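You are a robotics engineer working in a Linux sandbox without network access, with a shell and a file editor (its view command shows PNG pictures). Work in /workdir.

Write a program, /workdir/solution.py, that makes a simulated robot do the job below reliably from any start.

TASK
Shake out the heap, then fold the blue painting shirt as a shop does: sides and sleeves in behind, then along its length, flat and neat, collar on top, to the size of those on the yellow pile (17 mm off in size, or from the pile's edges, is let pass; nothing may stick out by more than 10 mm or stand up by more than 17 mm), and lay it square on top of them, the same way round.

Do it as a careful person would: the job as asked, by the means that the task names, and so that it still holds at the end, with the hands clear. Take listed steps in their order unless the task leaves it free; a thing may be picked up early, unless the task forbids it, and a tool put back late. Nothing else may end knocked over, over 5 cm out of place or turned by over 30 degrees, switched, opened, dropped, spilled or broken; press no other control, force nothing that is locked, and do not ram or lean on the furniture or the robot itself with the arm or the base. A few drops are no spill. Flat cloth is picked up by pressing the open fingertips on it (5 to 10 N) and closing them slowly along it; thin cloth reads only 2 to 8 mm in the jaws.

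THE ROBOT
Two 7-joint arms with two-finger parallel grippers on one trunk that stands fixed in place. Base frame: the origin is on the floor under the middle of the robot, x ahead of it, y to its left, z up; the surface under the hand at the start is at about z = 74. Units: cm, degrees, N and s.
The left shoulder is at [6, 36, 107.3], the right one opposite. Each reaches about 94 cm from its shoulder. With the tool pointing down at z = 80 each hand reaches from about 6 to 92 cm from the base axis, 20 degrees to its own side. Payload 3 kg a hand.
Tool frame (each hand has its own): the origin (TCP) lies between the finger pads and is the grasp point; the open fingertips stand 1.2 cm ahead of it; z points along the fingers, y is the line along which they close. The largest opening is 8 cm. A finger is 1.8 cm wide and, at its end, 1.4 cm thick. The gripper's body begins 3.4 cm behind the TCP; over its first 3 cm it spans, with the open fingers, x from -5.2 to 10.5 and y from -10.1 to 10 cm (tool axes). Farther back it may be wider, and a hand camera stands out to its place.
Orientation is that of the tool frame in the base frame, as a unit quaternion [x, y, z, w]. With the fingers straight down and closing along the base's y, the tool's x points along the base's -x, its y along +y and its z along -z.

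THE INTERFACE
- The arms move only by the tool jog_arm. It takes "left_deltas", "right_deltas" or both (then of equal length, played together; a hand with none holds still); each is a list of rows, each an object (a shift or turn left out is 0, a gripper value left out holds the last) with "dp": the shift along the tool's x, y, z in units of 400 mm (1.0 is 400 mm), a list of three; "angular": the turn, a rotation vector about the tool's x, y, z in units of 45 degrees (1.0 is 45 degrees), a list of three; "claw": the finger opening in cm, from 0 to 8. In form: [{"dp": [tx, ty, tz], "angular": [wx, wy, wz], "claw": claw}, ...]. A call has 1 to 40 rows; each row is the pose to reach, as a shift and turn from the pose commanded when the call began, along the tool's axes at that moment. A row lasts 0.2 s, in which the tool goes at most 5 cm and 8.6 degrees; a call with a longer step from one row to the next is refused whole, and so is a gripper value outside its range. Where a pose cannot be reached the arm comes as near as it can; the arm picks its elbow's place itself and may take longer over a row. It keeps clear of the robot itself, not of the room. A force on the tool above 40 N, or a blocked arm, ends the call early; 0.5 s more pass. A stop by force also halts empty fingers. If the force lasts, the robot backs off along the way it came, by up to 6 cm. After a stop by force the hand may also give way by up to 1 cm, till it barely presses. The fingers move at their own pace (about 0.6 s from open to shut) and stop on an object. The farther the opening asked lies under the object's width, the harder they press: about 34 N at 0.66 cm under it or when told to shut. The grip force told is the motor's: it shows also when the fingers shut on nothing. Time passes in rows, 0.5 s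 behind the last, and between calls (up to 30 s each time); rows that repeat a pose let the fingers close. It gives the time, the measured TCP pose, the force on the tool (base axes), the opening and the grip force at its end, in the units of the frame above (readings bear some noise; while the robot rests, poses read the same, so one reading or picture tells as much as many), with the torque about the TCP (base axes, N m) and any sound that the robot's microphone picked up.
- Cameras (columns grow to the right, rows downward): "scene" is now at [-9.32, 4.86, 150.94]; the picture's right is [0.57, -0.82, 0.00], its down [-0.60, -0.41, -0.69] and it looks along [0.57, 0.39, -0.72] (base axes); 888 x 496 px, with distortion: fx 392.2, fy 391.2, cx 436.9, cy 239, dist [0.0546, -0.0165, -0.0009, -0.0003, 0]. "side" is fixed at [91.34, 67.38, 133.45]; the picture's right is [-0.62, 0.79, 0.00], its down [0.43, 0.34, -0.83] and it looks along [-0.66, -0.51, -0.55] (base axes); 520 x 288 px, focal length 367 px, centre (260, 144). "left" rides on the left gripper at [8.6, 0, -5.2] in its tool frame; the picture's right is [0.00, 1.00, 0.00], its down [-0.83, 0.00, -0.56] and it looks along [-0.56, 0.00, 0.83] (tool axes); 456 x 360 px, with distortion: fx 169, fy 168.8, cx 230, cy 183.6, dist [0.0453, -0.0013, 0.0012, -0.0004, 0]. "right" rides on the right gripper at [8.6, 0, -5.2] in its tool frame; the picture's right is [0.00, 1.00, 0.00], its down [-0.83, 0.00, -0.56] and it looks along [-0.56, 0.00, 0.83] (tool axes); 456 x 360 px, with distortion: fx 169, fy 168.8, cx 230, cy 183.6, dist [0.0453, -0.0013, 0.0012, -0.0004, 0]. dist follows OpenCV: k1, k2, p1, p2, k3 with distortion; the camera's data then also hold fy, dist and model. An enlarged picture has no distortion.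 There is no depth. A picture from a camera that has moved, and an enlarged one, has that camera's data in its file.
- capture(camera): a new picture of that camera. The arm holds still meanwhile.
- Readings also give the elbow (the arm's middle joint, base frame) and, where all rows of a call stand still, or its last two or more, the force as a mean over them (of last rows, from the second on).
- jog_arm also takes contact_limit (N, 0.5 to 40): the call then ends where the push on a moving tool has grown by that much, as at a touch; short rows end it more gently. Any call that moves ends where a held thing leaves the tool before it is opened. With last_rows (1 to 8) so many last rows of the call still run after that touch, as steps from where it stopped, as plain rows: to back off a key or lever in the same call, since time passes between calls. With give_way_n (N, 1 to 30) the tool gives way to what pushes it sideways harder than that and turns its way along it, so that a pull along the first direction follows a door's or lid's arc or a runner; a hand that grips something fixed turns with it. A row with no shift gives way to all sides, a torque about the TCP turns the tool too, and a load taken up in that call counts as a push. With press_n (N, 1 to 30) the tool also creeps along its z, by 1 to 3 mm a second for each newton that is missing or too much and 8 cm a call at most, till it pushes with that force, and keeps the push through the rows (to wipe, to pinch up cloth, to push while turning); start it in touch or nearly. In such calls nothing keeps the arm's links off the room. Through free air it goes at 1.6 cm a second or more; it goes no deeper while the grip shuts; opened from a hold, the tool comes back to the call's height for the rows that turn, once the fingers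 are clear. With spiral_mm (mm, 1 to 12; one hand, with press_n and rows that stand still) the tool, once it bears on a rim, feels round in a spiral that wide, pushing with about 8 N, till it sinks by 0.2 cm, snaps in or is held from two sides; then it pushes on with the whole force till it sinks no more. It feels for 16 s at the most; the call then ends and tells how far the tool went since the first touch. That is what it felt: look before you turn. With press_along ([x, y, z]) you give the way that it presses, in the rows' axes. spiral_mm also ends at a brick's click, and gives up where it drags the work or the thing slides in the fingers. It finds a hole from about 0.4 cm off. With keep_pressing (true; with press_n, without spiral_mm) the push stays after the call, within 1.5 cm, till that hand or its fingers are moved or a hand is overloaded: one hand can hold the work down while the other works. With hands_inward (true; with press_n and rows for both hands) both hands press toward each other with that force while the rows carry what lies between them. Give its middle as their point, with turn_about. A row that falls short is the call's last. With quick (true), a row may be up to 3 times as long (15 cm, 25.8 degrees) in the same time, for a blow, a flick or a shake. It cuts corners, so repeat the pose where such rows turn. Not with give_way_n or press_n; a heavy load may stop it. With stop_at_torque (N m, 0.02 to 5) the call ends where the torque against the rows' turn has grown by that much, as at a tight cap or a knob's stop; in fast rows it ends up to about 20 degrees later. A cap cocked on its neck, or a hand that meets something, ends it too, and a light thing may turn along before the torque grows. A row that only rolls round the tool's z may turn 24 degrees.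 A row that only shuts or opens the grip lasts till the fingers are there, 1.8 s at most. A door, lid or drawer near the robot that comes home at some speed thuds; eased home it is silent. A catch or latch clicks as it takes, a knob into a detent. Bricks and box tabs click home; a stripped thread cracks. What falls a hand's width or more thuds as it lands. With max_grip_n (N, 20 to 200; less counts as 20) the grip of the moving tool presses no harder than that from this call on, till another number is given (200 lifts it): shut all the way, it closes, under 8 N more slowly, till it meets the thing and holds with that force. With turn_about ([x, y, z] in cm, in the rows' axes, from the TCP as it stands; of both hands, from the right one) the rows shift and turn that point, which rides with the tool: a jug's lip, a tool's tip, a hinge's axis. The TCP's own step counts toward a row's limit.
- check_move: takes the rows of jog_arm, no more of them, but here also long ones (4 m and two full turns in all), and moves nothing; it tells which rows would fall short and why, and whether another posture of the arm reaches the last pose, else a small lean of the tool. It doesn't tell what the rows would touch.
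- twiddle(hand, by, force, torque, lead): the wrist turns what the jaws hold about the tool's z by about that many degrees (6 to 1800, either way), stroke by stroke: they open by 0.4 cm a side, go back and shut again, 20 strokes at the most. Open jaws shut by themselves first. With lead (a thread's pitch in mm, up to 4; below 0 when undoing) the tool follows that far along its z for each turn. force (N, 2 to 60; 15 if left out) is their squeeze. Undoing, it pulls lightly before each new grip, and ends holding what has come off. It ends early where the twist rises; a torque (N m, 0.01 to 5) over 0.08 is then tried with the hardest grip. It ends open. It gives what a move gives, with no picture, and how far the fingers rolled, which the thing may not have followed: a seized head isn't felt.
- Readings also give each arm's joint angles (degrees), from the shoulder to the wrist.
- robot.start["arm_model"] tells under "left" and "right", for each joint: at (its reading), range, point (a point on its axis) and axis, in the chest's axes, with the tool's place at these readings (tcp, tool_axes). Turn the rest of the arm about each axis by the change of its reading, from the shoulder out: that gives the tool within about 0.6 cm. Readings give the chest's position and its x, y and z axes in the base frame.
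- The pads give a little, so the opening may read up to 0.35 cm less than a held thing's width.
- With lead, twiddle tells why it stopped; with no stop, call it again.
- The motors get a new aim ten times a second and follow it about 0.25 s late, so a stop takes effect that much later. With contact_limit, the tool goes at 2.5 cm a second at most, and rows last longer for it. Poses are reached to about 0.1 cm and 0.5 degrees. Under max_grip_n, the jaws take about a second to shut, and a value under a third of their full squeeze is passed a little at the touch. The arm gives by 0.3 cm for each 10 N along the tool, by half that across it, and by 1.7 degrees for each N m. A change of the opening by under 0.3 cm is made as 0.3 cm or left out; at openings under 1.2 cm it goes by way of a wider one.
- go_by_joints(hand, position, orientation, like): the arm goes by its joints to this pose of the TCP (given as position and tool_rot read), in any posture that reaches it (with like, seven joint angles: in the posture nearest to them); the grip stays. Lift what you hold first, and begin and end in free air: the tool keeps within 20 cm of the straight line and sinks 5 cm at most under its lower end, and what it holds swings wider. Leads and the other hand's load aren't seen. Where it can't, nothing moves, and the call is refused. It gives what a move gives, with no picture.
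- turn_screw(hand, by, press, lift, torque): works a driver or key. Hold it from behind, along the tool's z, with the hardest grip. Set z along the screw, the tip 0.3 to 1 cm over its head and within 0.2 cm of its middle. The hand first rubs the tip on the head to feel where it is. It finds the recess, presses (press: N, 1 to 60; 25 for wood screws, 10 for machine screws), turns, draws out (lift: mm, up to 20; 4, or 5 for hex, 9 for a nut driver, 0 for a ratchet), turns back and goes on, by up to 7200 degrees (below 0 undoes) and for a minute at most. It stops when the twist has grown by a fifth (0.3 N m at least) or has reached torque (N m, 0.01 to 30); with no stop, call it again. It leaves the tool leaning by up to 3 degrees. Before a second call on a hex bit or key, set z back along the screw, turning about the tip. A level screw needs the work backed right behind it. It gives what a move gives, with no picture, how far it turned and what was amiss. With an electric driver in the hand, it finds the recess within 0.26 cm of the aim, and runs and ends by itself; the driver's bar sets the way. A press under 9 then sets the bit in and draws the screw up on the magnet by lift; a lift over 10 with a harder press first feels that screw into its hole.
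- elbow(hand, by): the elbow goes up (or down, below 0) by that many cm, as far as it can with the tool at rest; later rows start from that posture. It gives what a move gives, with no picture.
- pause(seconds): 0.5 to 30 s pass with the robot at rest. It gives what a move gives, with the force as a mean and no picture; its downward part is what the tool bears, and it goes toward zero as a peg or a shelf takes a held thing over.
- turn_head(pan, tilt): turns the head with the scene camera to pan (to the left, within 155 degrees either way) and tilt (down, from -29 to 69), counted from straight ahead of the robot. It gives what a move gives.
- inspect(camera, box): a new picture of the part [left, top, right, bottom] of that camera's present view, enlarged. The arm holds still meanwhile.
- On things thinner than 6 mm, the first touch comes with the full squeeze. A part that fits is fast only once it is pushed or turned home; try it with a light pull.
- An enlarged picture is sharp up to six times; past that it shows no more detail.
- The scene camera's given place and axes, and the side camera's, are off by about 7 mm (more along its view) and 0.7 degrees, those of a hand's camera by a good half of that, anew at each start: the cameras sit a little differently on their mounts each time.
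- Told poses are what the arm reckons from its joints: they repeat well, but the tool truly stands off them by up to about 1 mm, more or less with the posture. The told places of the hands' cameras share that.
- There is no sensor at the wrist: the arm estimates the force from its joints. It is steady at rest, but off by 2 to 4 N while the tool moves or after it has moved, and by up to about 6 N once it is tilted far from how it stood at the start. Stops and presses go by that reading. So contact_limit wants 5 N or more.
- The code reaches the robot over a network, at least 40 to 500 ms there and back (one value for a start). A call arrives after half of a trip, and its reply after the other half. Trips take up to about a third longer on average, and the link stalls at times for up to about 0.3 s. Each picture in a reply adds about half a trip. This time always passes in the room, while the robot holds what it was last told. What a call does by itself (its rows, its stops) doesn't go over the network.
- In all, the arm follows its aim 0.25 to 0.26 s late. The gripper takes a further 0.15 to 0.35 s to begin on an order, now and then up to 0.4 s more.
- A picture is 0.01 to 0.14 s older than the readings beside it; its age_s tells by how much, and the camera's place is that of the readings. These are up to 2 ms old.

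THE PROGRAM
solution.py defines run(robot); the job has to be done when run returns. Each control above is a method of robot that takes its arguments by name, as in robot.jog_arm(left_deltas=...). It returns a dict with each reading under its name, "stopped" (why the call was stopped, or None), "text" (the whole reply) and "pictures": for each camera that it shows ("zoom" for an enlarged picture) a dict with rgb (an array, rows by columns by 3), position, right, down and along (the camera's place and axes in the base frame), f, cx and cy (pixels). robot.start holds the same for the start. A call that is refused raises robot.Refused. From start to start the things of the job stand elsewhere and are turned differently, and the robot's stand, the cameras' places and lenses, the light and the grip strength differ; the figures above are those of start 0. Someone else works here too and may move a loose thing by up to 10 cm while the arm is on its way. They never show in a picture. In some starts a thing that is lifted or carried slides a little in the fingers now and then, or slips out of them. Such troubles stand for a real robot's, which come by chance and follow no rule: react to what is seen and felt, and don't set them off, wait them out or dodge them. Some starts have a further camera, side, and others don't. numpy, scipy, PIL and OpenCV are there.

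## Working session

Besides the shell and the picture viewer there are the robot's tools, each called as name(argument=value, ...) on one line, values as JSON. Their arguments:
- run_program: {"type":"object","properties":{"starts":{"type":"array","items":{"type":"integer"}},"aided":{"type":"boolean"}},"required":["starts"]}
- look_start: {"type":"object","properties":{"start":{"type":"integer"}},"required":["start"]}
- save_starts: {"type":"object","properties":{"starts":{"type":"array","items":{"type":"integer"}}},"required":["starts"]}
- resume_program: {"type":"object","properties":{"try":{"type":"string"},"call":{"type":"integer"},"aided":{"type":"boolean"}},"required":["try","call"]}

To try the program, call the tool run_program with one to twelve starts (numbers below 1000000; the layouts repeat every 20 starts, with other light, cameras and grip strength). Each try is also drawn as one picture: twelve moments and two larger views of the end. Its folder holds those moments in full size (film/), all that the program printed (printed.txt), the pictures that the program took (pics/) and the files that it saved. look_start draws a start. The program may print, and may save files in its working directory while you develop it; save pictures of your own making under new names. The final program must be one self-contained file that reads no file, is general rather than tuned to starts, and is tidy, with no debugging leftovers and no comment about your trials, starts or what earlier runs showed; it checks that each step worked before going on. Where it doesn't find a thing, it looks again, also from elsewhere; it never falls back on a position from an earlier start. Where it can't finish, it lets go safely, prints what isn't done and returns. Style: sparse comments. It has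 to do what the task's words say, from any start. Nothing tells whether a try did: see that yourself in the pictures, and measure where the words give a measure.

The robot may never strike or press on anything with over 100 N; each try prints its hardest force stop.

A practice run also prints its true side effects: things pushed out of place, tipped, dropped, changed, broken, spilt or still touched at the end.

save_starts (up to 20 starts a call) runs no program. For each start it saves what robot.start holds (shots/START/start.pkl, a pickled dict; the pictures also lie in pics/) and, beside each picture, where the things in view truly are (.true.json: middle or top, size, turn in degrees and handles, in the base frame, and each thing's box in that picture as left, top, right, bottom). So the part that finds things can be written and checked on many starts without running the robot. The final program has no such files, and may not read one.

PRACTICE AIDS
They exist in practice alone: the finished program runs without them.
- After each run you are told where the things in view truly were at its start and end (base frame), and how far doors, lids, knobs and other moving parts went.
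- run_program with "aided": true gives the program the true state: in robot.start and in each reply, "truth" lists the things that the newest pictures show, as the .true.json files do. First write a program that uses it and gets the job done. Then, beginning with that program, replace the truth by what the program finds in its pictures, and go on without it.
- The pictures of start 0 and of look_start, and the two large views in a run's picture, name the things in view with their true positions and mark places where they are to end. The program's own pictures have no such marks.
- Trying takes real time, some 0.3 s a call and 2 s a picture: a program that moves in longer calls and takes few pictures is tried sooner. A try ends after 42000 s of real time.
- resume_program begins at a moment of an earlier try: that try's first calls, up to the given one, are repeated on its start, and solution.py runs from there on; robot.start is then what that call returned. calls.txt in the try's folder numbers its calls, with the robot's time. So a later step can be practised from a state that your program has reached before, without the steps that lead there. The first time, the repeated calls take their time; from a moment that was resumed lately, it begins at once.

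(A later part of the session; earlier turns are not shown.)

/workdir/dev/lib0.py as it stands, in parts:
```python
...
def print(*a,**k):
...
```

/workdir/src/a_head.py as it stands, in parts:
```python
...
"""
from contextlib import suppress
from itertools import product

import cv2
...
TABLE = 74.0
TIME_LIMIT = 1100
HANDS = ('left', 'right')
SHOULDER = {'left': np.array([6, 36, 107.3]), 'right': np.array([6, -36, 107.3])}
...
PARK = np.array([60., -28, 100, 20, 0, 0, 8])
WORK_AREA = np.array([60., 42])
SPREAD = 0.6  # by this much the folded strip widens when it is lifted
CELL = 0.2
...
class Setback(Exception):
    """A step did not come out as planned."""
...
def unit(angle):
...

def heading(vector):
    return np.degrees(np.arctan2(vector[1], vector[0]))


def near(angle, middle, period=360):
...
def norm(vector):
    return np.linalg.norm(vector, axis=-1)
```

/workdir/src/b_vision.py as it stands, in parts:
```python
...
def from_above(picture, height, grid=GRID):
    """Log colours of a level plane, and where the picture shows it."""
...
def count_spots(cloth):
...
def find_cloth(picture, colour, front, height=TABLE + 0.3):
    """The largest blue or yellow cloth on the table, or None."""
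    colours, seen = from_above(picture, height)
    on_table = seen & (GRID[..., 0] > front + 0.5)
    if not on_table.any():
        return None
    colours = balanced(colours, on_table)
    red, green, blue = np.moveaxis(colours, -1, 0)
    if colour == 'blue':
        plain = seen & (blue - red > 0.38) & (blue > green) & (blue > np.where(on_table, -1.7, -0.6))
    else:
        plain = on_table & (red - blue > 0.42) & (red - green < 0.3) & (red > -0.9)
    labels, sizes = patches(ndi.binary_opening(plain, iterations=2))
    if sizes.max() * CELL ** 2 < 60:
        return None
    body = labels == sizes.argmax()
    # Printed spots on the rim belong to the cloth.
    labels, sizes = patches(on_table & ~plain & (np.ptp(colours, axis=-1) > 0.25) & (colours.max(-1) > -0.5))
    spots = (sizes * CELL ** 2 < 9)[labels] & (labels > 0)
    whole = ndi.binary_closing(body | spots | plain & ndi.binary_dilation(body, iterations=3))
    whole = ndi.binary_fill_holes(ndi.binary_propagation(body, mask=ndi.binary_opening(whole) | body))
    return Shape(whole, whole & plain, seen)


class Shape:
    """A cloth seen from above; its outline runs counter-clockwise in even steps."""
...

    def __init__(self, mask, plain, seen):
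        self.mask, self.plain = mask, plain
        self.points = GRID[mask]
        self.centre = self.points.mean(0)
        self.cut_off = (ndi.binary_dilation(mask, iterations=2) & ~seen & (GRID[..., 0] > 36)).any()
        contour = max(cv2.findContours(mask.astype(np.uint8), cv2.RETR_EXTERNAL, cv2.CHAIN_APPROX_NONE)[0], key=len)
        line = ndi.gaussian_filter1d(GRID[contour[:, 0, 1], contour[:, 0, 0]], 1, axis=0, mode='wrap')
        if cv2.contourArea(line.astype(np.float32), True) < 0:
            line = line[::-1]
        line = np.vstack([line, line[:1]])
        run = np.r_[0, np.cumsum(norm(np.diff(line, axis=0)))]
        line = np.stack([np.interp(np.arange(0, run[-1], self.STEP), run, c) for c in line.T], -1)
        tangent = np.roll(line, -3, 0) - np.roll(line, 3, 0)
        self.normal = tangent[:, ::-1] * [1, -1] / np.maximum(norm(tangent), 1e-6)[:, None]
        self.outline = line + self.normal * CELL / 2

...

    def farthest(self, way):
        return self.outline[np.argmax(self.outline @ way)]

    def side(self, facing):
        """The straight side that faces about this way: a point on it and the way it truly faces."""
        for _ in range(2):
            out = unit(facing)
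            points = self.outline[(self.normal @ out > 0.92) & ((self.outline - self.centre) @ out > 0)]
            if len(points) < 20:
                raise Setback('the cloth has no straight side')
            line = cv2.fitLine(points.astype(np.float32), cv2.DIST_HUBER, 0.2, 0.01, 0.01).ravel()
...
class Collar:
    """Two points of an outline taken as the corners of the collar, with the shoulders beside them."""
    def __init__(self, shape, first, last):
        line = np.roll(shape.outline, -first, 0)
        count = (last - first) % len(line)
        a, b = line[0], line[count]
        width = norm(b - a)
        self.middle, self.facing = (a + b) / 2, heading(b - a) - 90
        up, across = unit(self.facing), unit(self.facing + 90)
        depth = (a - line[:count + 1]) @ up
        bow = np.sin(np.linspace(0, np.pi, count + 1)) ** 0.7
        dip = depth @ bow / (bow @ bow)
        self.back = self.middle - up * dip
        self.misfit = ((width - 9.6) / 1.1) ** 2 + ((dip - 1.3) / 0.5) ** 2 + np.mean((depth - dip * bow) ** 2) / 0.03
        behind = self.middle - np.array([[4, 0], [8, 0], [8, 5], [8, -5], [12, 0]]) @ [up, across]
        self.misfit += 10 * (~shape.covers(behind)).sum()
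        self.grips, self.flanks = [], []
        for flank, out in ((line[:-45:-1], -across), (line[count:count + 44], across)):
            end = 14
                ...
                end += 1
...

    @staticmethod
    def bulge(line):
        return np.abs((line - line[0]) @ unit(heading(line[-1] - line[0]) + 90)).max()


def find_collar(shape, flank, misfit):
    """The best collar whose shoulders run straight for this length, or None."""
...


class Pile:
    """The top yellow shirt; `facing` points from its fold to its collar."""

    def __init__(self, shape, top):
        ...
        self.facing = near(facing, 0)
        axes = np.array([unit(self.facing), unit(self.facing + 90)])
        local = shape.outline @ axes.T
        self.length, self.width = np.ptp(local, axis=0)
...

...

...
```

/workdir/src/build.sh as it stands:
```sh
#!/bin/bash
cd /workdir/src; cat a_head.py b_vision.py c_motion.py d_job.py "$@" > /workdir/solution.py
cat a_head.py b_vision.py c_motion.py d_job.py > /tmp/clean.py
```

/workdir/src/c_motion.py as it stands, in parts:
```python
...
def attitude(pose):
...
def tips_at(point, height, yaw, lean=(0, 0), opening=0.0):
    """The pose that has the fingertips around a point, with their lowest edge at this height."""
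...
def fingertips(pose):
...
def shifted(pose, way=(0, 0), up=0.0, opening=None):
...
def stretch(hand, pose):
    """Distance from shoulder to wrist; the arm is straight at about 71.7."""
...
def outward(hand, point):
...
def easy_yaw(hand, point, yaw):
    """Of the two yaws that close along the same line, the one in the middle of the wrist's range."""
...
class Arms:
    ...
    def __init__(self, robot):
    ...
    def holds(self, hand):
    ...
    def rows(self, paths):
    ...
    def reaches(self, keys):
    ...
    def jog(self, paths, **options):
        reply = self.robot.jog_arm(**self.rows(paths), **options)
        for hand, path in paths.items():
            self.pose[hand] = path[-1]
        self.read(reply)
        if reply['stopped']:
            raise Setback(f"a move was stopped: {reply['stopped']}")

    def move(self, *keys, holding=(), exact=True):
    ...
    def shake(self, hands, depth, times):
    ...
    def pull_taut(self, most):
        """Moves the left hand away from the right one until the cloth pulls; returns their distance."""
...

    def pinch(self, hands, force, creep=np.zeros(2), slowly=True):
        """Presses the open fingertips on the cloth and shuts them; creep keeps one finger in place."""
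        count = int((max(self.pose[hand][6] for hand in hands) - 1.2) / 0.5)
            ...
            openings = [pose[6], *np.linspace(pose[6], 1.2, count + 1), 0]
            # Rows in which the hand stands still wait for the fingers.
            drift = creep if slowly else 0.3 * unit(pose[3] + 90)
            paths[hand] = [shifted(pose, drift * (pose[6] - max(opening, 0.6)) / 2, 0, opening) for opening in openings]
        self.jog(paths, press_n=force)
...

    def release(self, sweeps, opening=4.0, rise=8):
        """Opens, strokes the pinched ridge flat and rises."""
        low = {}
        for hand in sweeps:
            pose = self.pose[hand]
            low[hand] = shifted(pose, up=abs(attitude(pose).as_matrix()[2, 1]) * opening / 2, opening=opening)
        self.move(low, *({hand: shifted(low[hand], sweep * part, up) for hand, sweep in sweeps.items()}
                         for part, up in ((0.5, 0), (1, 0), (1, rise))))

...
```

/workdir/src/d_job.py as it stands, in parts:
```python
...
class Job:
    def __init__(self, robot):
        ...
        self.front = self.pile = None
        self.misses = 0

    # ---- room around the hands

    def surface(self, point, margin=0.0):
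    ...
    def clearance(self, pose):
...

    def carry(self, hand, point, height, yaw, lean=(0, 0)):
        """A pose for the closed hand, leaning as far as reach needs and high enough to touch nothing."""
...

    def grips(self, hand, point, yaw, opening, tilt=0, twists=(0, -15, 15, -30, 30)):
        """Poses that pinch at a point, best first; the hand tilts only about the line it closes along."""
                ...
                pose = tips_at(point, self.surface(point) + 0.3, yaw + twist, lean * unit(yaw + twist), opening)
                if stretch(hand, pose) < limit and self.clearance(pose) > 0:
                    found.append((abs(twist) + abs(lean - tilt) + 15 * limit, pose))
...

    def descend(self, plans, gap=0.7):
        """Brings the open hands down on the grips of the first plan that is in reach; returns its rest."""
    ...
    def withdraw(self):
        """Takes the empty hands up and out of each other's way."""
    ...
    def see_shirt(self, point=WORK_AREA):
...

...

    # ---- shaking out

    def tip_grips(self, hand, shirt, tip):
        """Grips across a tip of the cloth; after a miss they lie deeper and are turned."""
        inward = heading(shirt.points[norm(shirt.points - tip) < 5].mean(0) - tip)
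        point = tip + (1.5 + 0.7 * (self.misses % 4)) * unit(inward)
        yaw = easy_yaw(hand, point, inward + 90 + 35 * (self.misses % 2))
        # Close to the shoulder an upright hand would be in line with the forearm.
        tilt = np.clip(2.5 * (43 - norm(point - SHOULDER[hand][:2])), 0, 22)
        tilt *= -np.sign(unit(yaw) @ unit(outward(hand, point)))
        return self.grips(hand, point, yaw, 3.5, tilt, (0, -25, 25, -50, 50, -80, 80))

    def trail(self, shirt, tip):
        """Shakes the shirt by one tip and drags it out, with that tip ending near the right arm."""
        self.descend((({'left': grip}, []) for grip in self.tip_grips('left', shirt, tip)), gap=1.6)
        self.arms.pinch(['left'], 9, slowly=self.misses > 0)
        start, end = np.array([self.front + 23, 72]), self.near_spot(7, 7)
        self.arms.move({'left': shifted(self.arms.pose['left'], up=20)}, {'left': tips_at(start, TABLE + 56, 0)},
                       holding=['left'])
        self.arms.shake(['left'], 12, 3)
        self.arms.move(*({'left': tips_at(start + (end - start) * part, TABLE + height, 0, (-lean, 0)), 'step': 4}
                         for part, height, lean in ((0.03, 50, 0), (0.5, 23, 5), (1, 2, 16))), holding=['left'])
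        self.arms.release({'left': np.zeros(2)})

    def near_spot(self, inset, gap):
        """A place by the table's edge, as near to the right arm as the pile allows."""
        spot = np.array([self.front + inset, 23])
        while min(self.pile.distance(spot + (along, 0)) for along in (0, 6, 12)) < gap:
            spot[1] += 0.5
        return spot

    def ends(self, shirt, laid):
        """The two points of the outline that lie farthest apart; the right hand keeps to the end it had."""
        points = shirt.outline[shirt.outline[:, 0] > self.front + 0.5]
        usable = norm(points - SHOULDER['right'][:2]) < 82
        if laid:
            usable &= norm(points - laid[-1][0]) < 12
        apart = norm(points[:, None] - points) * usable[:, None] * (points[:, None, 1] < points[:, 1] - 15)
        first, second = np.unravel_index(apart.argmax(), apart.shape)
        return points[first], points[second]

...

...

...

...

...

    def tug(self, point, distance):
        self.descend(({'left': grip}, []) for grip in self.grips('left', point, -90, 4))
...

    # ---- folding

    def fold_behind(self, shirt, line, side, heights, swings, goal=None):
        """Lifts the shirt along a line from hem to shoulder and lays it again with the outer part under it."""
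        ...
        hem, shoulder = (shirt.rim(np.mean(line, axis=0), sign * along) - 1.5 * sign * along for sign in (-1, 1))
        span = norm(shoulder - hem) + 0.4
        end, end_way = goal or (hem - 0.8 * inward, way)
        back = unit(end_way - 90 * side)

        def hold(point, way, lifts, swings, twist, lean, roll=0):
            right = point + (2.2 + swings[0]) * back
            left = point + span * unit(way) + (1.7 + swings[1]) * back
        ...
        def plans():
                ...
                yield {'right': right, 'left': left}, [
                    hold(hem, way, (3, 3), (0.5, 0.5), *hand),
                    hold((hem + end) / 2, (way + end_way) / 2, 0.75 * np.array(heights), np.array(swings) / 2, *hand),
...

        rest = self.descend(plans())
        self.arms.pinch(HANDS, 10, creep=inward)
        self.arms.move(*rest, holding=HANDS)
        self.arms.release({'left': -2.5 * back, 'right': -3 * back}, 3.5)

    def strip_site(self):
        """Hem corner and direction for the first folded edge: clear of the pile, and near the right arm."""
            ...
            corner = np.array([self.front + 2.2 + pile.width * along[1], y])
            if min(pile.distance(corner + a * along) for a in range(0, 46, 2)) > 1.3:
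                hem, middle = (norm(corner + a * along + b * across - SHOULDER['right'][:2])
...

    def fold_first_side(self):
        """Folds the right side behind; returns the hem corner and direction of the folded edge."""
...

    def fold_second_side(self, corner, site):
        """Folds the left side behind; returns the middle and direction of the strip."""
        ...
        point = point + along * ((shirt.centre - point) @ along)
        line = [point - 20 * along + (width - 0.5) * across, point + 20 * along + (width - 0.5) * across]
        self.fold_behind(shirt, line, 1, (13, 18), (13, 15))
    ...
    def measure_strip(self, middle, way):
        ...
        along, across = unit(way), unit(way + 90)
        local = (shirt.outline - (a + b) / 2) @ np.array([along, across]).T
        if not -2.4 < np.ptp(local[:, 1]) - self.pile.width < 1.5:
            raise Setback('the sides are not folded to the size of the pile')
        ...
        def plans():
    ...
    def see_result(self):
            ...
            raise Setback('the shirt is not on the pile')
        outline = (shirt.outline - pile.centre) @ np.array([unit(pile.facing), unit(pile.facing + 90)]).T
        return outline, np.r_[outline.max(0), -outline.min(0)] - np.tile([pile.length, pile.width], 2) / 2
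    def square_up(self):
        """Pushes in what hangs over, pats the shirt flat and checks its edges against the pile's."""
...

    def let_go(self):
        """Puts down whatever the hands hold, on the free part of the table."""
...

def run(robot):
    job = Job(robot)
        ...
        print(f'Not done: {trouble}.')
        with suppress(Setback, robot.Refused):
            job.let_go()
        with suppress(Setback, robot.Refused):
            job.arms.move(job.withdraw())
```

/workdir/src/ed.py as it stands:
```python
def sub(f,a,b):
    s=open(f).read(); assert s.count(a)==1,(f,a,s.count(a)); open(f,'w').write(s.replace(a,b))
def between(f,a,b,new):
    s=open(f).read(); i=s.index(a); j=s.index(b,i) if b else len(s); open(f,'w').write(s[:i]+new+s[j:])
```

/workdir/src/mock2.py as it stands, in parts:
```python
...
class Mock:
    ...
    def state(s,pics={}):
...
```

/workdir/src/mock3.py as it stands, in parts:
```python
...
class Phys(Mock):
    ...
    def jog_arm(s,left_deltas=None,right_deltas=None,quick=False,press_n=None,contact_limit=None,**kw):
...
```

View /workdir/dev/v.jpg

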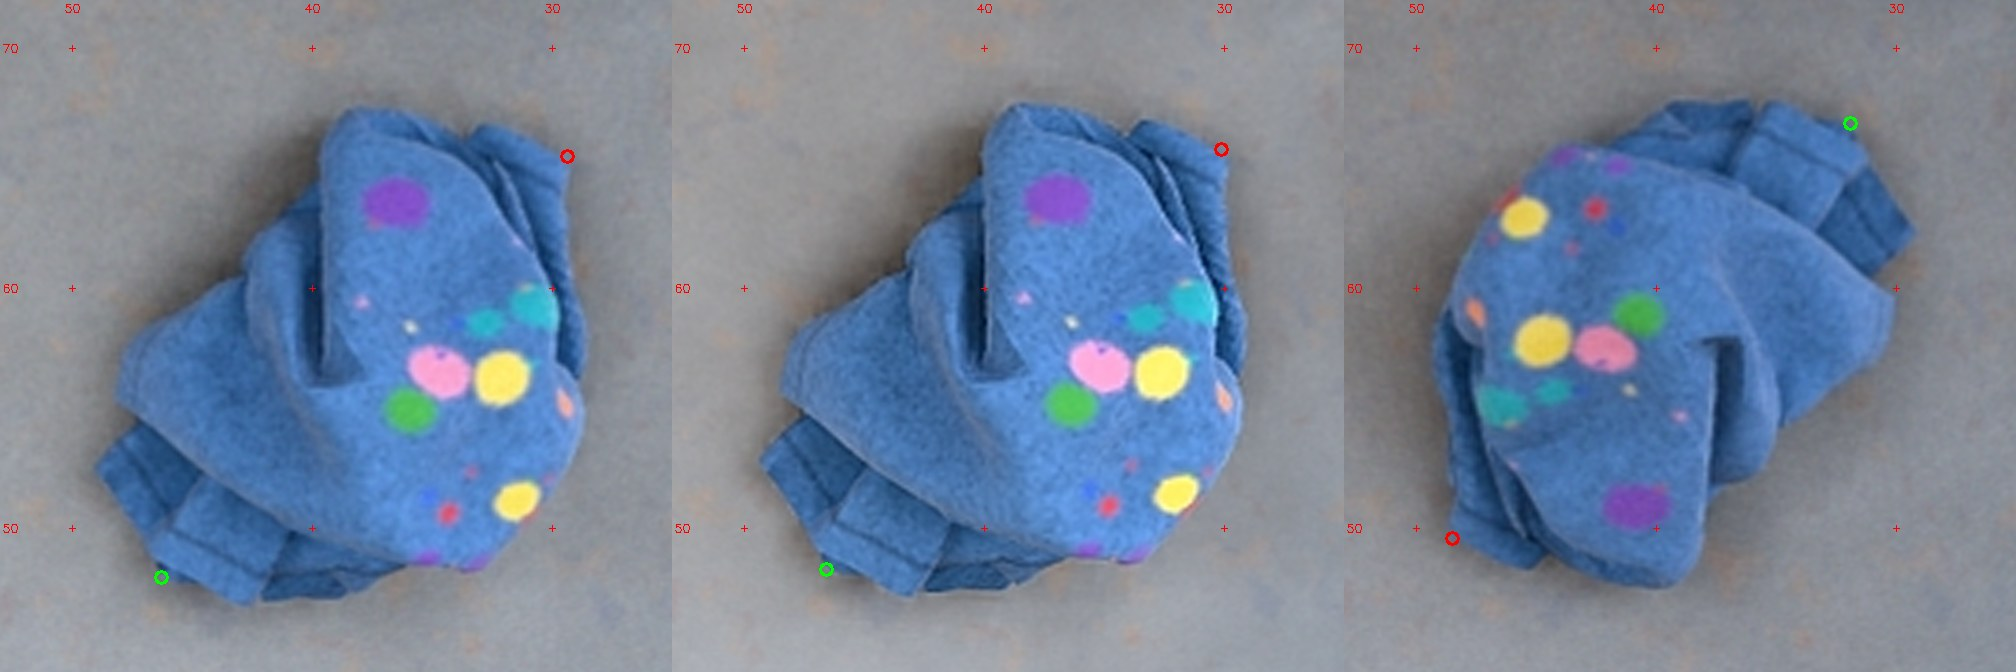

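```bash
cd /workdir/src; cp -r /workdir/src /workdir/dev/src_025; python3 - <<'E'
from ed import *
f='b_vision.py'
sub(f,"return Shape(whole, whole & plain, seen)","return Shape(picture, whole, whole & plain, seen)")
sub(f,"""    def __init__(self, mask, plain, seen):
        self.mask, self.plain = mask, plain
""","""    def __init__(self, picture, mask, plain, seen):
        self.picture, self.mask, self.plain = picture, mask, plain
""")
sub(f,"""    def farthest(self, way):
        return self.outline[np.argmax(self.outline @ way)]
""","""    def farthest(self, way):
        return peak(self.outline, self.outline @ way)

    def bulk(self, points):
        \"\"\"The area of cloth close around each point; it is least at a sharp tip.\"\"\"
        return np.array([(norm(self.points - point) < 3).sum() for point in points]) * CELL ** 2

    def face_up(self):
        return count_spots(self.plain) >= 4
""")
sub(f,"""        line = np.roll(shape.outline, -first, 0)
        count""","""        self.picture = shape.picture
        line = np.roll(shape.outline, -first, 0)
        count""")
sub(f,"""    @staticmethod
    def bulge(line):""","""    @cached_property
    def face_up(self):
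        \"\"\"Whether the deep seam of the front neckline shows, as a dark line that can be followed round.\"\"\"
        turn, out = np.meshgrid(np.radians(np.linspace(-72, 72, 40)), np.arange(-1.6, 1.6, 0.08), indexing='ij')
        local = np.dstack([-1.7 - (4.6 + out) * np.cos(turn), (5.4 + out) * np.sin(turn)])
        colours, _ = from_above(self.picture, TABLE + 0.4, self.middle + local @ axes_of(self.facing))
        light = ndi.gaussian_filter(colours.mean(-1), (1, 0.5))
        dark = np.clip((np.minimum(light[:, :-10], light[:, 10:]) - light[:, 5:-5]) / 0.08, 0, 1)
        trail = np.zeros(dark.shape[1])
        for row in dark:
            trail = ndi.maximum_filter1d(trail, 3) + row
        return trail.max() / len(dark) > 0.46

    def local(self, points):
        return (points - self.middle) @ axes_of(self.facing).T

    @staticmethod
    def bulge(line):""")
between(f,"def find_collar(","class Pile",'''def find_collar(shape, misfit):
    """The outline's best collar, or None; one that shows the neckline may fit less well."""
    before, after = np.roll(shape.normal, 3, 0), np.roll(shape.normal, -3, 0)
    bend = np.arctan2(before[:, 0] * after[:, 1] - before[:, 1] * after[:, 0], (before * after).sum(1))
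    corners = np.nonzero((bend > 0.35) & (bend == ndi.maximum_filter1d(bend, 9, mode='wrap')))[0]
    collars = [Collar(shape, first, last) for first, last in product(corners, corners)
               if 7.5 < (last - first) % len(bend) * shape.STEP < 14]
    found = [(collar.misfit - 6 * collar.face_up, collar) for collar in collars
             if collar.misfit < misfit + 2 and (collar.misfit < misfit or collar.face_up)]
    return min(found, key=lambda option: option[0])[1] if found else None


''')
sub(f,"""        axes = np.array([unit(self.facing), unit(self.facing + 90)])
        local = shape.outline @ axes.T""","""        axes = axes_of(self.facing)
        local = shape.outline @ axes.T""")
f='a_head.py'
sub(f,"from contextlib import suppress\n","from contextlib import suppress\nfrom functools import cached_property\n")
sub(f,"def heading(vector):","""def axes_of(angle):
    return np.array([unit(angle), unit(angle + 90)])


def heading(vector):""")
sub(f,"""    return np.linalg.norm(vector, axis=-1)
""","""    return np.linalg.norm(vector, axis=-1)


def peak(points, score):
    return points[np.argmax(score)]
""")
sub(f,"SPREAD = 0.6  # by this much the folded strip widens when it is lifted","SPREAD = 2.2  # by this much the folded strip widens when it is lifted and laid again")
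f='c_motion.py'
sub(f,"def pinch(self, hands, force, creep=np.zeros(2), slowly=True):","def pinch(self, hands, force, creep=np.zeros(2)):")
sub(f,"and shuts them; creep","and shuts them slowly; creep")
sub(f,"""            # Rows in which the hand stands still wait for the fingers.
            drift = creep if slowly else 0.3 * unit(pose[3] + 90)
            paths[hand] = [shifted(pose, drift *""","""            paths[hand] = [shifted(pose, creep *""")
sub(f,"""        reply = self.robot.jog_arm(**self.rows(paths), **options)
""","""        try:
            reply = self.robot.jog_arm(**self.rows(paths), **options)
        except self.robot.Refused as refusal:
            raise Setback(f'a move was refused: {refusal}') from refusal
""")
sub(f,'''    def release(self, sweeps, opening=4.0, rise=8):
        """Opens, strokes the pinched ridge flat and rises."""
        low = {}
        for hand in sweeps:
            pose = self.pose[hand]
            low[hand] = shifted(pose, up=abs(attitude(pose).as_matrix()[2, 1]) * opening / 2, opening=opening)
        self.move(low, *({hand: shifted(low[hand], sweep * part, up) for hand, sweep in sweeps.items()}
''','''    def release(self, hands, sweep=np.zeros(2), opening=4.0, rise=8):
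        """Opens, strokes the pinched ridge flat and rises."""
        low = {}
        for hand in hands:
            pose = self.pose[hand]
            low[hand] = shifted(pose, up=abs(attitude(pose).as_matrix()[2, 1]) * opening / 2, opening=opening)
        self.move(low, *({hand: shifted(low[hand], sweep * part, up) for hand in hands}
''')
f='d_job.py'
sub(f,"self.misses = 0\n\n    # ---- room","self.setbacks = 0\n\n    # ---- room")
sub(f,"""    def carry(self,""","""    def has_footing(self, pose):
        \"\"\"Whether both fingers come down beside the pile, or both on it.\"\"\"
        half = (pose[6] / 2 + 0.7) * unit(pose[3] + 90)
        gaps = [self.pile.distance(fingertips(pose) + side * half) for side in (-1, 1)]
        return min(gaps) > 1.3 or max(gaps) < 0

    def carry(self,""")
sub(f,"if stretch(hand, pose) < limit and self.clearance(pose) > 0:","if stretch(hand, pose) < limit and self.clearance(pose) > 0 and self.has_footing(pose):")
between(f,"    # ---- shaking out","    def tug(",'''    # ---- shaking out

    def tip_grips(self, hand, shirt, tip):
        """Grips across a tip of the cloth; after a setback they lie deeper and are turned."""
        inward = heading(shirt.points[norm(shirt.points - tip) < 5].mean(0) - tip)
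        point = tip + (1.5 + 0.7 * min(self.setbacks, 3)) * unit(inward)
        yaw = easy_yaw(hand, point, inward + 90 + 35 * (self.setbacks % 2))
        # Close to the shoulder an upright hand would be in line with the forearm.
        tilt = np.clip(2.5 * (43 - norm(point - SHOULDER[hand][:2])), 0, 22)
        tilt *= -np.sign(unit(yaw) @ unit(outward(hand, point)))
        return self.grips(hand, point, yaw, 3.5, tilt, (0, -25, 25, -50, 50, -80, 80))

    def near_spot(self, inset, gap):
        """A place by the table's edge, as near to the right arm as the pile allows."""
        spot = np.array([self.front + inset, 23])
        while min(self.pile.distance(spot + (along, 0)) for along in (0, 6, 12)) < gap:
            spot[1] += 0.5
        return spot

    def trail(self, shirt, tip):
        """Shakes the shirt by one tip and drags it out, with that tip ending near the right arm."""
        self.descend((({'left': grip}, []) for grip in self.tip_grips('left', shirt, tip)), gap=1.6)
        self.arms.pinch(['left'], 9)
        start, end = np.array([self.front + 23, 72]), self.near_spot(7, 7)
        self.arms.move({'left': shifted(self.arms.pose['left'], up=20)}, {'left': tips_at(start, TABLE + 56, 0)},
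                       holding=['left'])
        self.arms.shake(['left'], 12, 3)
        self.arms.move(*({'left': tips_at(start + (end - start) * part, TABLE + height, 0, (-lean, 0)), 'step': 4}
                         for part, height, lean in ((0.03, 50, 0), (0.5, 23, 5), (1, 2, 16))), holding=['left'])
        self.arms.release(['left'])

    def spread(self, shirt, *ends):
        """Shakes the shirt by two ends, pulled straight, and drags it down; returns where the ends lie."""
        def hold(point, height, way, slack=0):
            return {'right': self.carry('right', point, TABLE + height, 55, 12 * unit(55)),
                    'left': self.carry('left', point + (span - slack) * unit(way), TABLE + height, 0), 'step': 4.4}

        rights, lefts = (self.tip_grips(hand, shirt, end) for hand, end in zip(('right', 'left'), ends))
        self.descend(({'right': right, 'left': left}, []) for right, left in product(rights[:3], lefts[:2]))
        self.arms.pinch(HANDS, 9)
        span = norm(fingertips(self.arms.pose['left']) - fingertips(self.arms.pose['right']))
        way, end = heading(ends[1] - ends[0]), self.near_spot(5.5, 4)
        self.arms.move(hold(ends[0] + (0, 2), 13, way), hold(end + (20, -4), 43, 80), holding=HANDS)
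        span = self.arms.pull_taut(50)
        self.arms.shake(HANDS, 12, 2)
        # The long drag unrolls edges that have curled under.
        self.arms.move(hold(end + (35, -8), 33, 78), hold(end + (30, -7), 17, 79), hold(end + (14, -2), 7, 84, 0.5),
                       hold(end + (3, 0), 2.5, 89, 1), hold(end, 2, 90, 2.5), holding=HANDS)
        self.arms.release(HANDS)
        return end, end + (0, span)

    def next_tips(self, shirt, collar, laid):
        """One tip to trail the shirt by, or two to spread it by.

        The aim is the wearer's left sleeve in the right hand and the opposite hem corner in the left:
        laid down from there, the collar lies face up and in reach of both hands.
        """
        gaps = np.array([self.pile.distance(point) for point in shirt.outline])
        free = (shirt.outline[:, 0] > self.front + 0.8) & ((gaps > 3) | (gaps < -1.5))
        if self.setbacks > 1 or not free.any():
            inside = shirt.points[norm(shirt.points - shirt.centre) < 3 * (self.setbacks + 1)]
            return [peak(inside, inside @ unit(137 * self.setbacks)) if len(inside) else shirt.points[0]]
        points = shirt.outline[free]
        in_reach = norm(points - SHOULDER['right'][:2]) < 82
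        if collar:
            up, across = collar.local(points).T
            index = np.argmax(across * (-1 if collar.face_up else 1) - np.abs(up + 10))
            sleeve = points[index]
            if 19 < norm(sleeve - collar.middle) < 32:
                corner = peak(points, norm(points - sleeve) * (norm(points - collar.middle) > 32))
                wide = in_reach[index] and corner[1] > sleeve[1] + 25 and norm(corner - sleeve) > 38
                return [sleeve, corner] if wide else [sleeve]
        if laid:
            right = peak(points, -norm(points - laid[0] + (0, 6)))
            hull = cv2.approxPolyDP(cv2.convexHull(points.astype(np.float32)), 1.2, True)[:, 0]
            beyond = hull[:, 0] > laid[0][0] + 12
            hems = beyond & np.roll(beyond, -1) & (np.abs(norm(np.roll(hull, -1, 0) - hull) - 30) < 3.5)
            if not hems.any() or laid[2] > 1:
                return [peak(points, points[:, 0])]
            # It lies by both sleeves.
            corner = peak(points, points @ unit(35))
            return [peak(points, -norm(points - laid[1] - (0, 6)))] if shirt.face_up() else [right, corner]
        apart = norm(points[:, None] - points) * in_reach[:, None] * (points[:, None, 1] < points[:, 1] - 15)
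        if apart.max() > 33:
            return list(points[list(np.unravel_index(apart.argmax(), apart.shape))])
        return [peak(points, 0.3 * norm(points - shirt.centre) - shirt.bulk(points))]

    # ---- laying out by the shoulders

    def shoulder_hold(self, span, point, height, way, apart=8):
        return {'right': self.carry('right', point, TABLE + height, way, apart * unit(way)),
                'left': self.carry('left', point + span * unit(way), TABLE + height, way - 180, -apart * unit(way))}

    def shoulder_plans(self, collar):
        if not collar or not collar.face_up or min(collar.flanks) < 3.7 or abs(near(collar.facing, -25) + 25) > 65:
            return []
        right, left = collar.grips
        way = near(heading(left - right), 90)
        high = np.array([self.front + 19.5, 25])
        rest = [self.shoulder_hold(collar.span, right, 8, way + np.clip(82 - way, -15, 15)),
                self.shoulder_hold(collar.span, (right + high) / 2, 27, (way + 2 * 82) / 3),
                self.shoulder_hold(collar.span, high, 47, 82)]
        return [({'right': r, 'left': l}, rest) for tilt in (6, 18)
                for r in self.grips('right', right, way, 4, tilt)[:3]
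                for l in self.grips('left', left, way - 180, 4, tilt)[:1]]

    def lay_by_shoulders(self, plans, span):
        """Shakes the shirt by its shoulders and draws it over the table's edge, as far as the right arm reaches."""
        rest = self.descend(plans)
        self.arms.pinch(HANDS, 9)
        self.arms.move(*rest, holding=HANDS)
        self.arms.shake(HANDS, 10, 2)
        y = np.clip(self.pile.hull[:, 0, 1].max() + 5, 22, 29)
        end = np.array([SHOULDER['right'][0] + np.sqrt(84 ** 2 - (y + 36) ** 2), y])
        start = np.array([self.front - 5.5, y + 2.5])
        course = ((start, 45), (start, 31), (start + (end - start) * 0.65, 9), (end, 1.8))
        self.arms.move(*(dict(self.shoulder_hold(span, point, height, 87, 12), step=4) for point, height in course),
                       holding=HANDS)
        self.arms.release(HANDS, rise=5)

    def lies_flat(self, shirt, collar):
        """Whether the shirt lies face up at its full width, with both sleeves out and its collar away from the robot."""
        if not collar or abs(near(collar.facing, 0)) > 30 or not shirt.face_up():
            return False
        up, across = ((shirt.outline - collar.middle) @ axes_of(heading(collar.middle - shirt.centre)).T).T
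        body, sleeves = across[np.abs(up + 25) < 1], across[up > -20]
        return len(body) > 1 and 27 < np.ptp(body) < 35 and min(sleeves.max(), -sleeves.min()) > 16

    def lay_out(self):
        """Works from any state to a shirt that lies flat, with all of it on the table."""
        laid, hung = None, False
        while self.in_time():
            shirt = self.see_shirt(WORK_AREA - (0, 4 * hung))
            collar = find_collar(shirt, 16 if hung else 7)
            flat = hung and self.lies_flat(shirt, collar)
            if flat and shirt.points[:, 0].min() > self.front + 1:
                return shirt, collar
            try:
                if flat and collar.middle[0] < self.front + 50 and self.setbacks < 3:
                    self.tug(collar)
                elif self.setbacks < 2 and (plans := self.shoulder_plans(collar)):
                    self.lay_by_shoulders(plans, collar.span)
                    laid, hung = None, True
                elif len(tips := self.next_tips(shirt, collar, laid)) == 2:
                    laid, hung = (*self.spread(shirt, *tips), laid[2] + 1 if laid else 1), False
                else:
                    self.trail(shirt, *tips)
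                    laid, hung = None, False
                self.setbacks = 0
            except Setback as setback:
                self.recover(setback)
        raise Setback('the shirt could not be laid out')

''')
between(f,"    def tug(","    # ---- folding",'''    def tug(self, collar):
        """Draws the shirt by its neck until the hem is on the table."""
        point = collar.back - 1.5 * unit(collar.facing)
        distance = max(self.front + 2 * self.pile.length + 2.5 - collar.middle[0], 4)
        self.descend(({'left': grip}, []) for grip in self.grips('left', point, -90, 4))
        self.arms.pinch(['left'], 9)
        self.arms.move(*(dict(left=self.carry('left', point + (distance * part, 0), TABLE + height, -90), step=2.5)
                         for part, height in ((0.2, 1.5), (0.8, 1.5), (1, 0.7))), holding=['left'])
        self.arms.release(['left'], rise=6)

''')
sub(f,"span = norm(shoulder - hem) + 0.4\n","")
sub(f,"""                end, end_way = goal""","""        end, end_way = goal""")
sub(f,"""        def hold(point, way, lifts, swings, twist, lean, roll=0):
""","""        def hold(point, way, lifts, swings, tension, twist, lean, roll=0):
            span = norm(shoulder - hem) + tension
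""")
between(f,"                    hold(hem, way, (3, 3)","        rest = self.descend(plans())\n        self.arms.pinch(HANDS, 10, creep",'''                    hold(hem, way, (3, 3), (0.5, 0.5), 0.4, *hand),
                    hold((hem + end) / 2, (way + end_way) / 2, 0.75 * np.array(heights), np.array(swings) / 2, 0.9, *hand),
                    hold(end, end_way, heights, swings, 1.1, *hand, roll),
                    dict(hold(end, end_way, (4, 5), (6, 7), 1.1, *hand, roll), step=3),
                    dict(hold(end, end_way, (1.3, 1.4), (0.3, 0.3), 1.1, *hand), step=2),
                    hold(end, end_way, (1.2, 1.3), (0, 0), 0.2, *hand)]

''')
sub(f,"self.arms.release({'left': -2.5 * back, 'right': -3 * back}, 3.5)","self.arms.release(HANDS, -2.7 * back, 3.5)")
sub(f,"if min(pile.distance(corner + a * along) for a in range(0, 46, 2)) > 1.3:","if min(pile.distance(corner + a * along) - 1.8 * (16 < a < 26) for a in range(0, 46, 2)) > 1.3:")
between(f,"    def fold_first_side(","    def fold_second_side",'''    def fold_first_side(self, shirt, collar):
        """Folds the right side behind; returns the hem corner and direction of the folded edge."""
        width = self.pile.width - SPREAD
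        way = heading(collar.middle - shirt.centre)
        corners = [shirt.farthest(unit(way + turn)) for turn in (135, -135)]
        hem = np.mean(corners, axis=0)
        if norm(corners[0] - corners[1]) < 1.4 * self.pile.width or norm(collar.middle - hem) < 1.75 * self.pile.length:
            raise Setback('the hem does not lie flat')
        aside = (width / 2 + 0.4) * unit(heading(collar.middle - hem) - 90)
        corner, site = self.strip_site()
        self.fold_behind(shirt, [hem + aside, collar.middle + aside], -1, (14, 23), (18, 25),
                         (corner + 1.5 * unit(site), site))
        return corner, site

''')
sub(f,"line = [point - 20 * along + (width - 0.5) * across, point + 20 * along + (width - 0.5) * across]","line = [point - 20 * along + (width + 0.2) * across, point + 20 * along + (width - 0.2) * across]")
sub(f,"if not -2.4 < np.ptp(local[:, 1]) - self.pile.width < 1.5:","if not -3.3 < np.ptp(local[:, 1]) - self.pile.width < 0.8:")
sub(f,"@ np.array([along, across]).T","@ axes_of(way).T")
sub(f,"@ np.array([unit(pile.facing), unit(pile.facing + 90)]).T","@ axes_of(pile.facing).T")
between(f,"    def let_go(self):","def run(robot)",'''    def put_down(self, held):
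        """Lowers what the hands hold on the free part of the table."""
        pose = dict(self.arms.pose)
        way = np.array([52, 27 if 'right' in held else 45]) - pose[held[-1]][:2]
        aside = {'left': np.array([55., 66, 105, 0, 0, 0, 8]), 'right': PARK}
        free = {hand: key for hand, key in self.withdraw().items() if hand not in held}
        self.arms.move(dict(free, **{hand: shifted(pose[hand], up=3) for hand in held}),
                       {hand: aside[hand] for hand in HANDS if hand not in held} or {held[0]: shifted(pose[held[0]], up=3)},
                       *({hand: self.carry(hand, pose[hand][:2] + way * part, TABLE + height, pose[hand][3])
                          for hand in held} for part, height in ((0.4, 48), (1, 44), (1, 8))), exact=False)

    def let_go(self):
        held = [hand for hand in HANDS if self.arms.holds(hand)]
        if any(self.arms.pose[hand][2] > self.surface(self.arms.pose[hand]) + 6 for hand in held):
            with suppress(Setback):
                self.put_down(held)
        low = [hand for hand, pose in self.arms.pose.items() if pose[6] == 0 or pose[2] < self.surface(pose, 5) + 6]
        with suppress(Setback):
            self.arms.release(low)

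    def in_time(self):
        return self.arms.state['time_s'] < TIME_LIMIT and self.setbacks < 12

    def recover(self, setback):
        print(f'Trying again, as {setback}.')
        self.setbacks += 1
        self.let_go()

    def insist(self, step, *arguments):
        """Takes a step anew if its pinch misses."""
        for _ in range(2):
            try:
                return step(*arguments)
            except Miss as miss:
                self.recover(miss)
        return step(*arguments)

    def work(self):
        while True:
            try:
                edge = self.fold_first_side(*self.lay_out())
                strip = self.insist(self.fold_second_side, *edge)
                self.insist(self.lay_on_pile, *strip)
                return self.square_up()
            except Setback as setback:
                if not self.in_time():
                    raise
                self.recover(setback)


''')
sub(f,"""        with suppress(Setback, robot.Refused):
            job.let_go()
        with suppress(Setback, robot.Refused):
            job.arms.move""","""        job.let_go()
        with suppress(Setback):
            job.arms.move""")
E
grep -n "misses\|release(" d_job.py; sed -n '/def fold_behind/,/def strip_site/p' d_job.py
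```

```text
176:        self.arms.release(['left'])
195:        self.arms.release(HANDS)
265:        self.arms.release(HANDS, rise=5)
308:        self.arms.release(['left'], rise=6)
344:        self.arms.release(HANDS, -2.7 * back, 3.5)
499:            self.arms.release(low)
510:        """Takes a step anew if its pinch misses."""
    def fold_behind(self, shirt, line, side, heights, swings, goal=None):
        """Lifts the shirt along a line from hem to shoulder and lays it again with the outer part under it."""
        way = heading(line[1] - line[0])
        along, inward = unit(way), unit(way - 90 * side)
        hem, shoulder = (shirt.rim(np.mean(line, axis=0), sign * along) - 1.5 * sign * along for sign in (-1, 1))
        end, end_way = goal or (hem - 0.8 * inward, way)
        back = unit(end_way - 90 * side)

        def hold(point, way, lifts, swings, tension, twist, lean, roll=0):
            span = norm(shoulder - hem) + tension
            right = point + (2.2 + swings[0]) * back
            left = point + span * unit(way) + (1.7 + swings[1]) * back
            left += (right - left) * (1 - span / np.hypot(norm(left - right), lifts[1] - lifts[0]))
            return {'right': self.carry('right', right, TABLE + lifts[0], way + twist,
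                                        lean * unit(way + twist) + roll * back),
                    'left': self.carry('left', left, TABLE + lifts[1], way)}

        def plans():
            for right, left, roll in product(self.grips('right', hem, way, 5, 8, (0, 15, 30))[:3],
                                             self.grips('left', shoulder, way, 4, 0, (0, -15))[:1], (15, 15 - 30 * side)):
                hand = right[3] - way, norm(right[4:6])
                yield {'right': right, 'left': left}, [
                    hold(hem, way, (3, 3), (0.5, 0.5), 0.4, *hand),
                    hold((hem + end) / 2, (way + end_way) / 2, 0.75 * np.array(heights), np.array(swings) / 2, 0.9, *hand),
                    hold(end, end_way, heights, swings, 1.1, *hand, roll),
                    dict(hold(end, end_way, (4, 5), (6, 7), 1.1, *hand, roll), step=3),
                    dict(hold(end, end_way, (1.3, 1.4), (0.3, 0.3), 1.1, *hand), step=2),
                    hold(end, end_way, (1.2, 1.3), (0, 0), 0.2, *hand)]

        rest = self.descend(plans())
        self.arms.pinch(HANDS, 10, creep=inward)
        self.arms.move(*rest, holding=HANDS)
        self.arms.release(HANDS, -2.7 * back, 3.5)

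    def strip_site(self):
```

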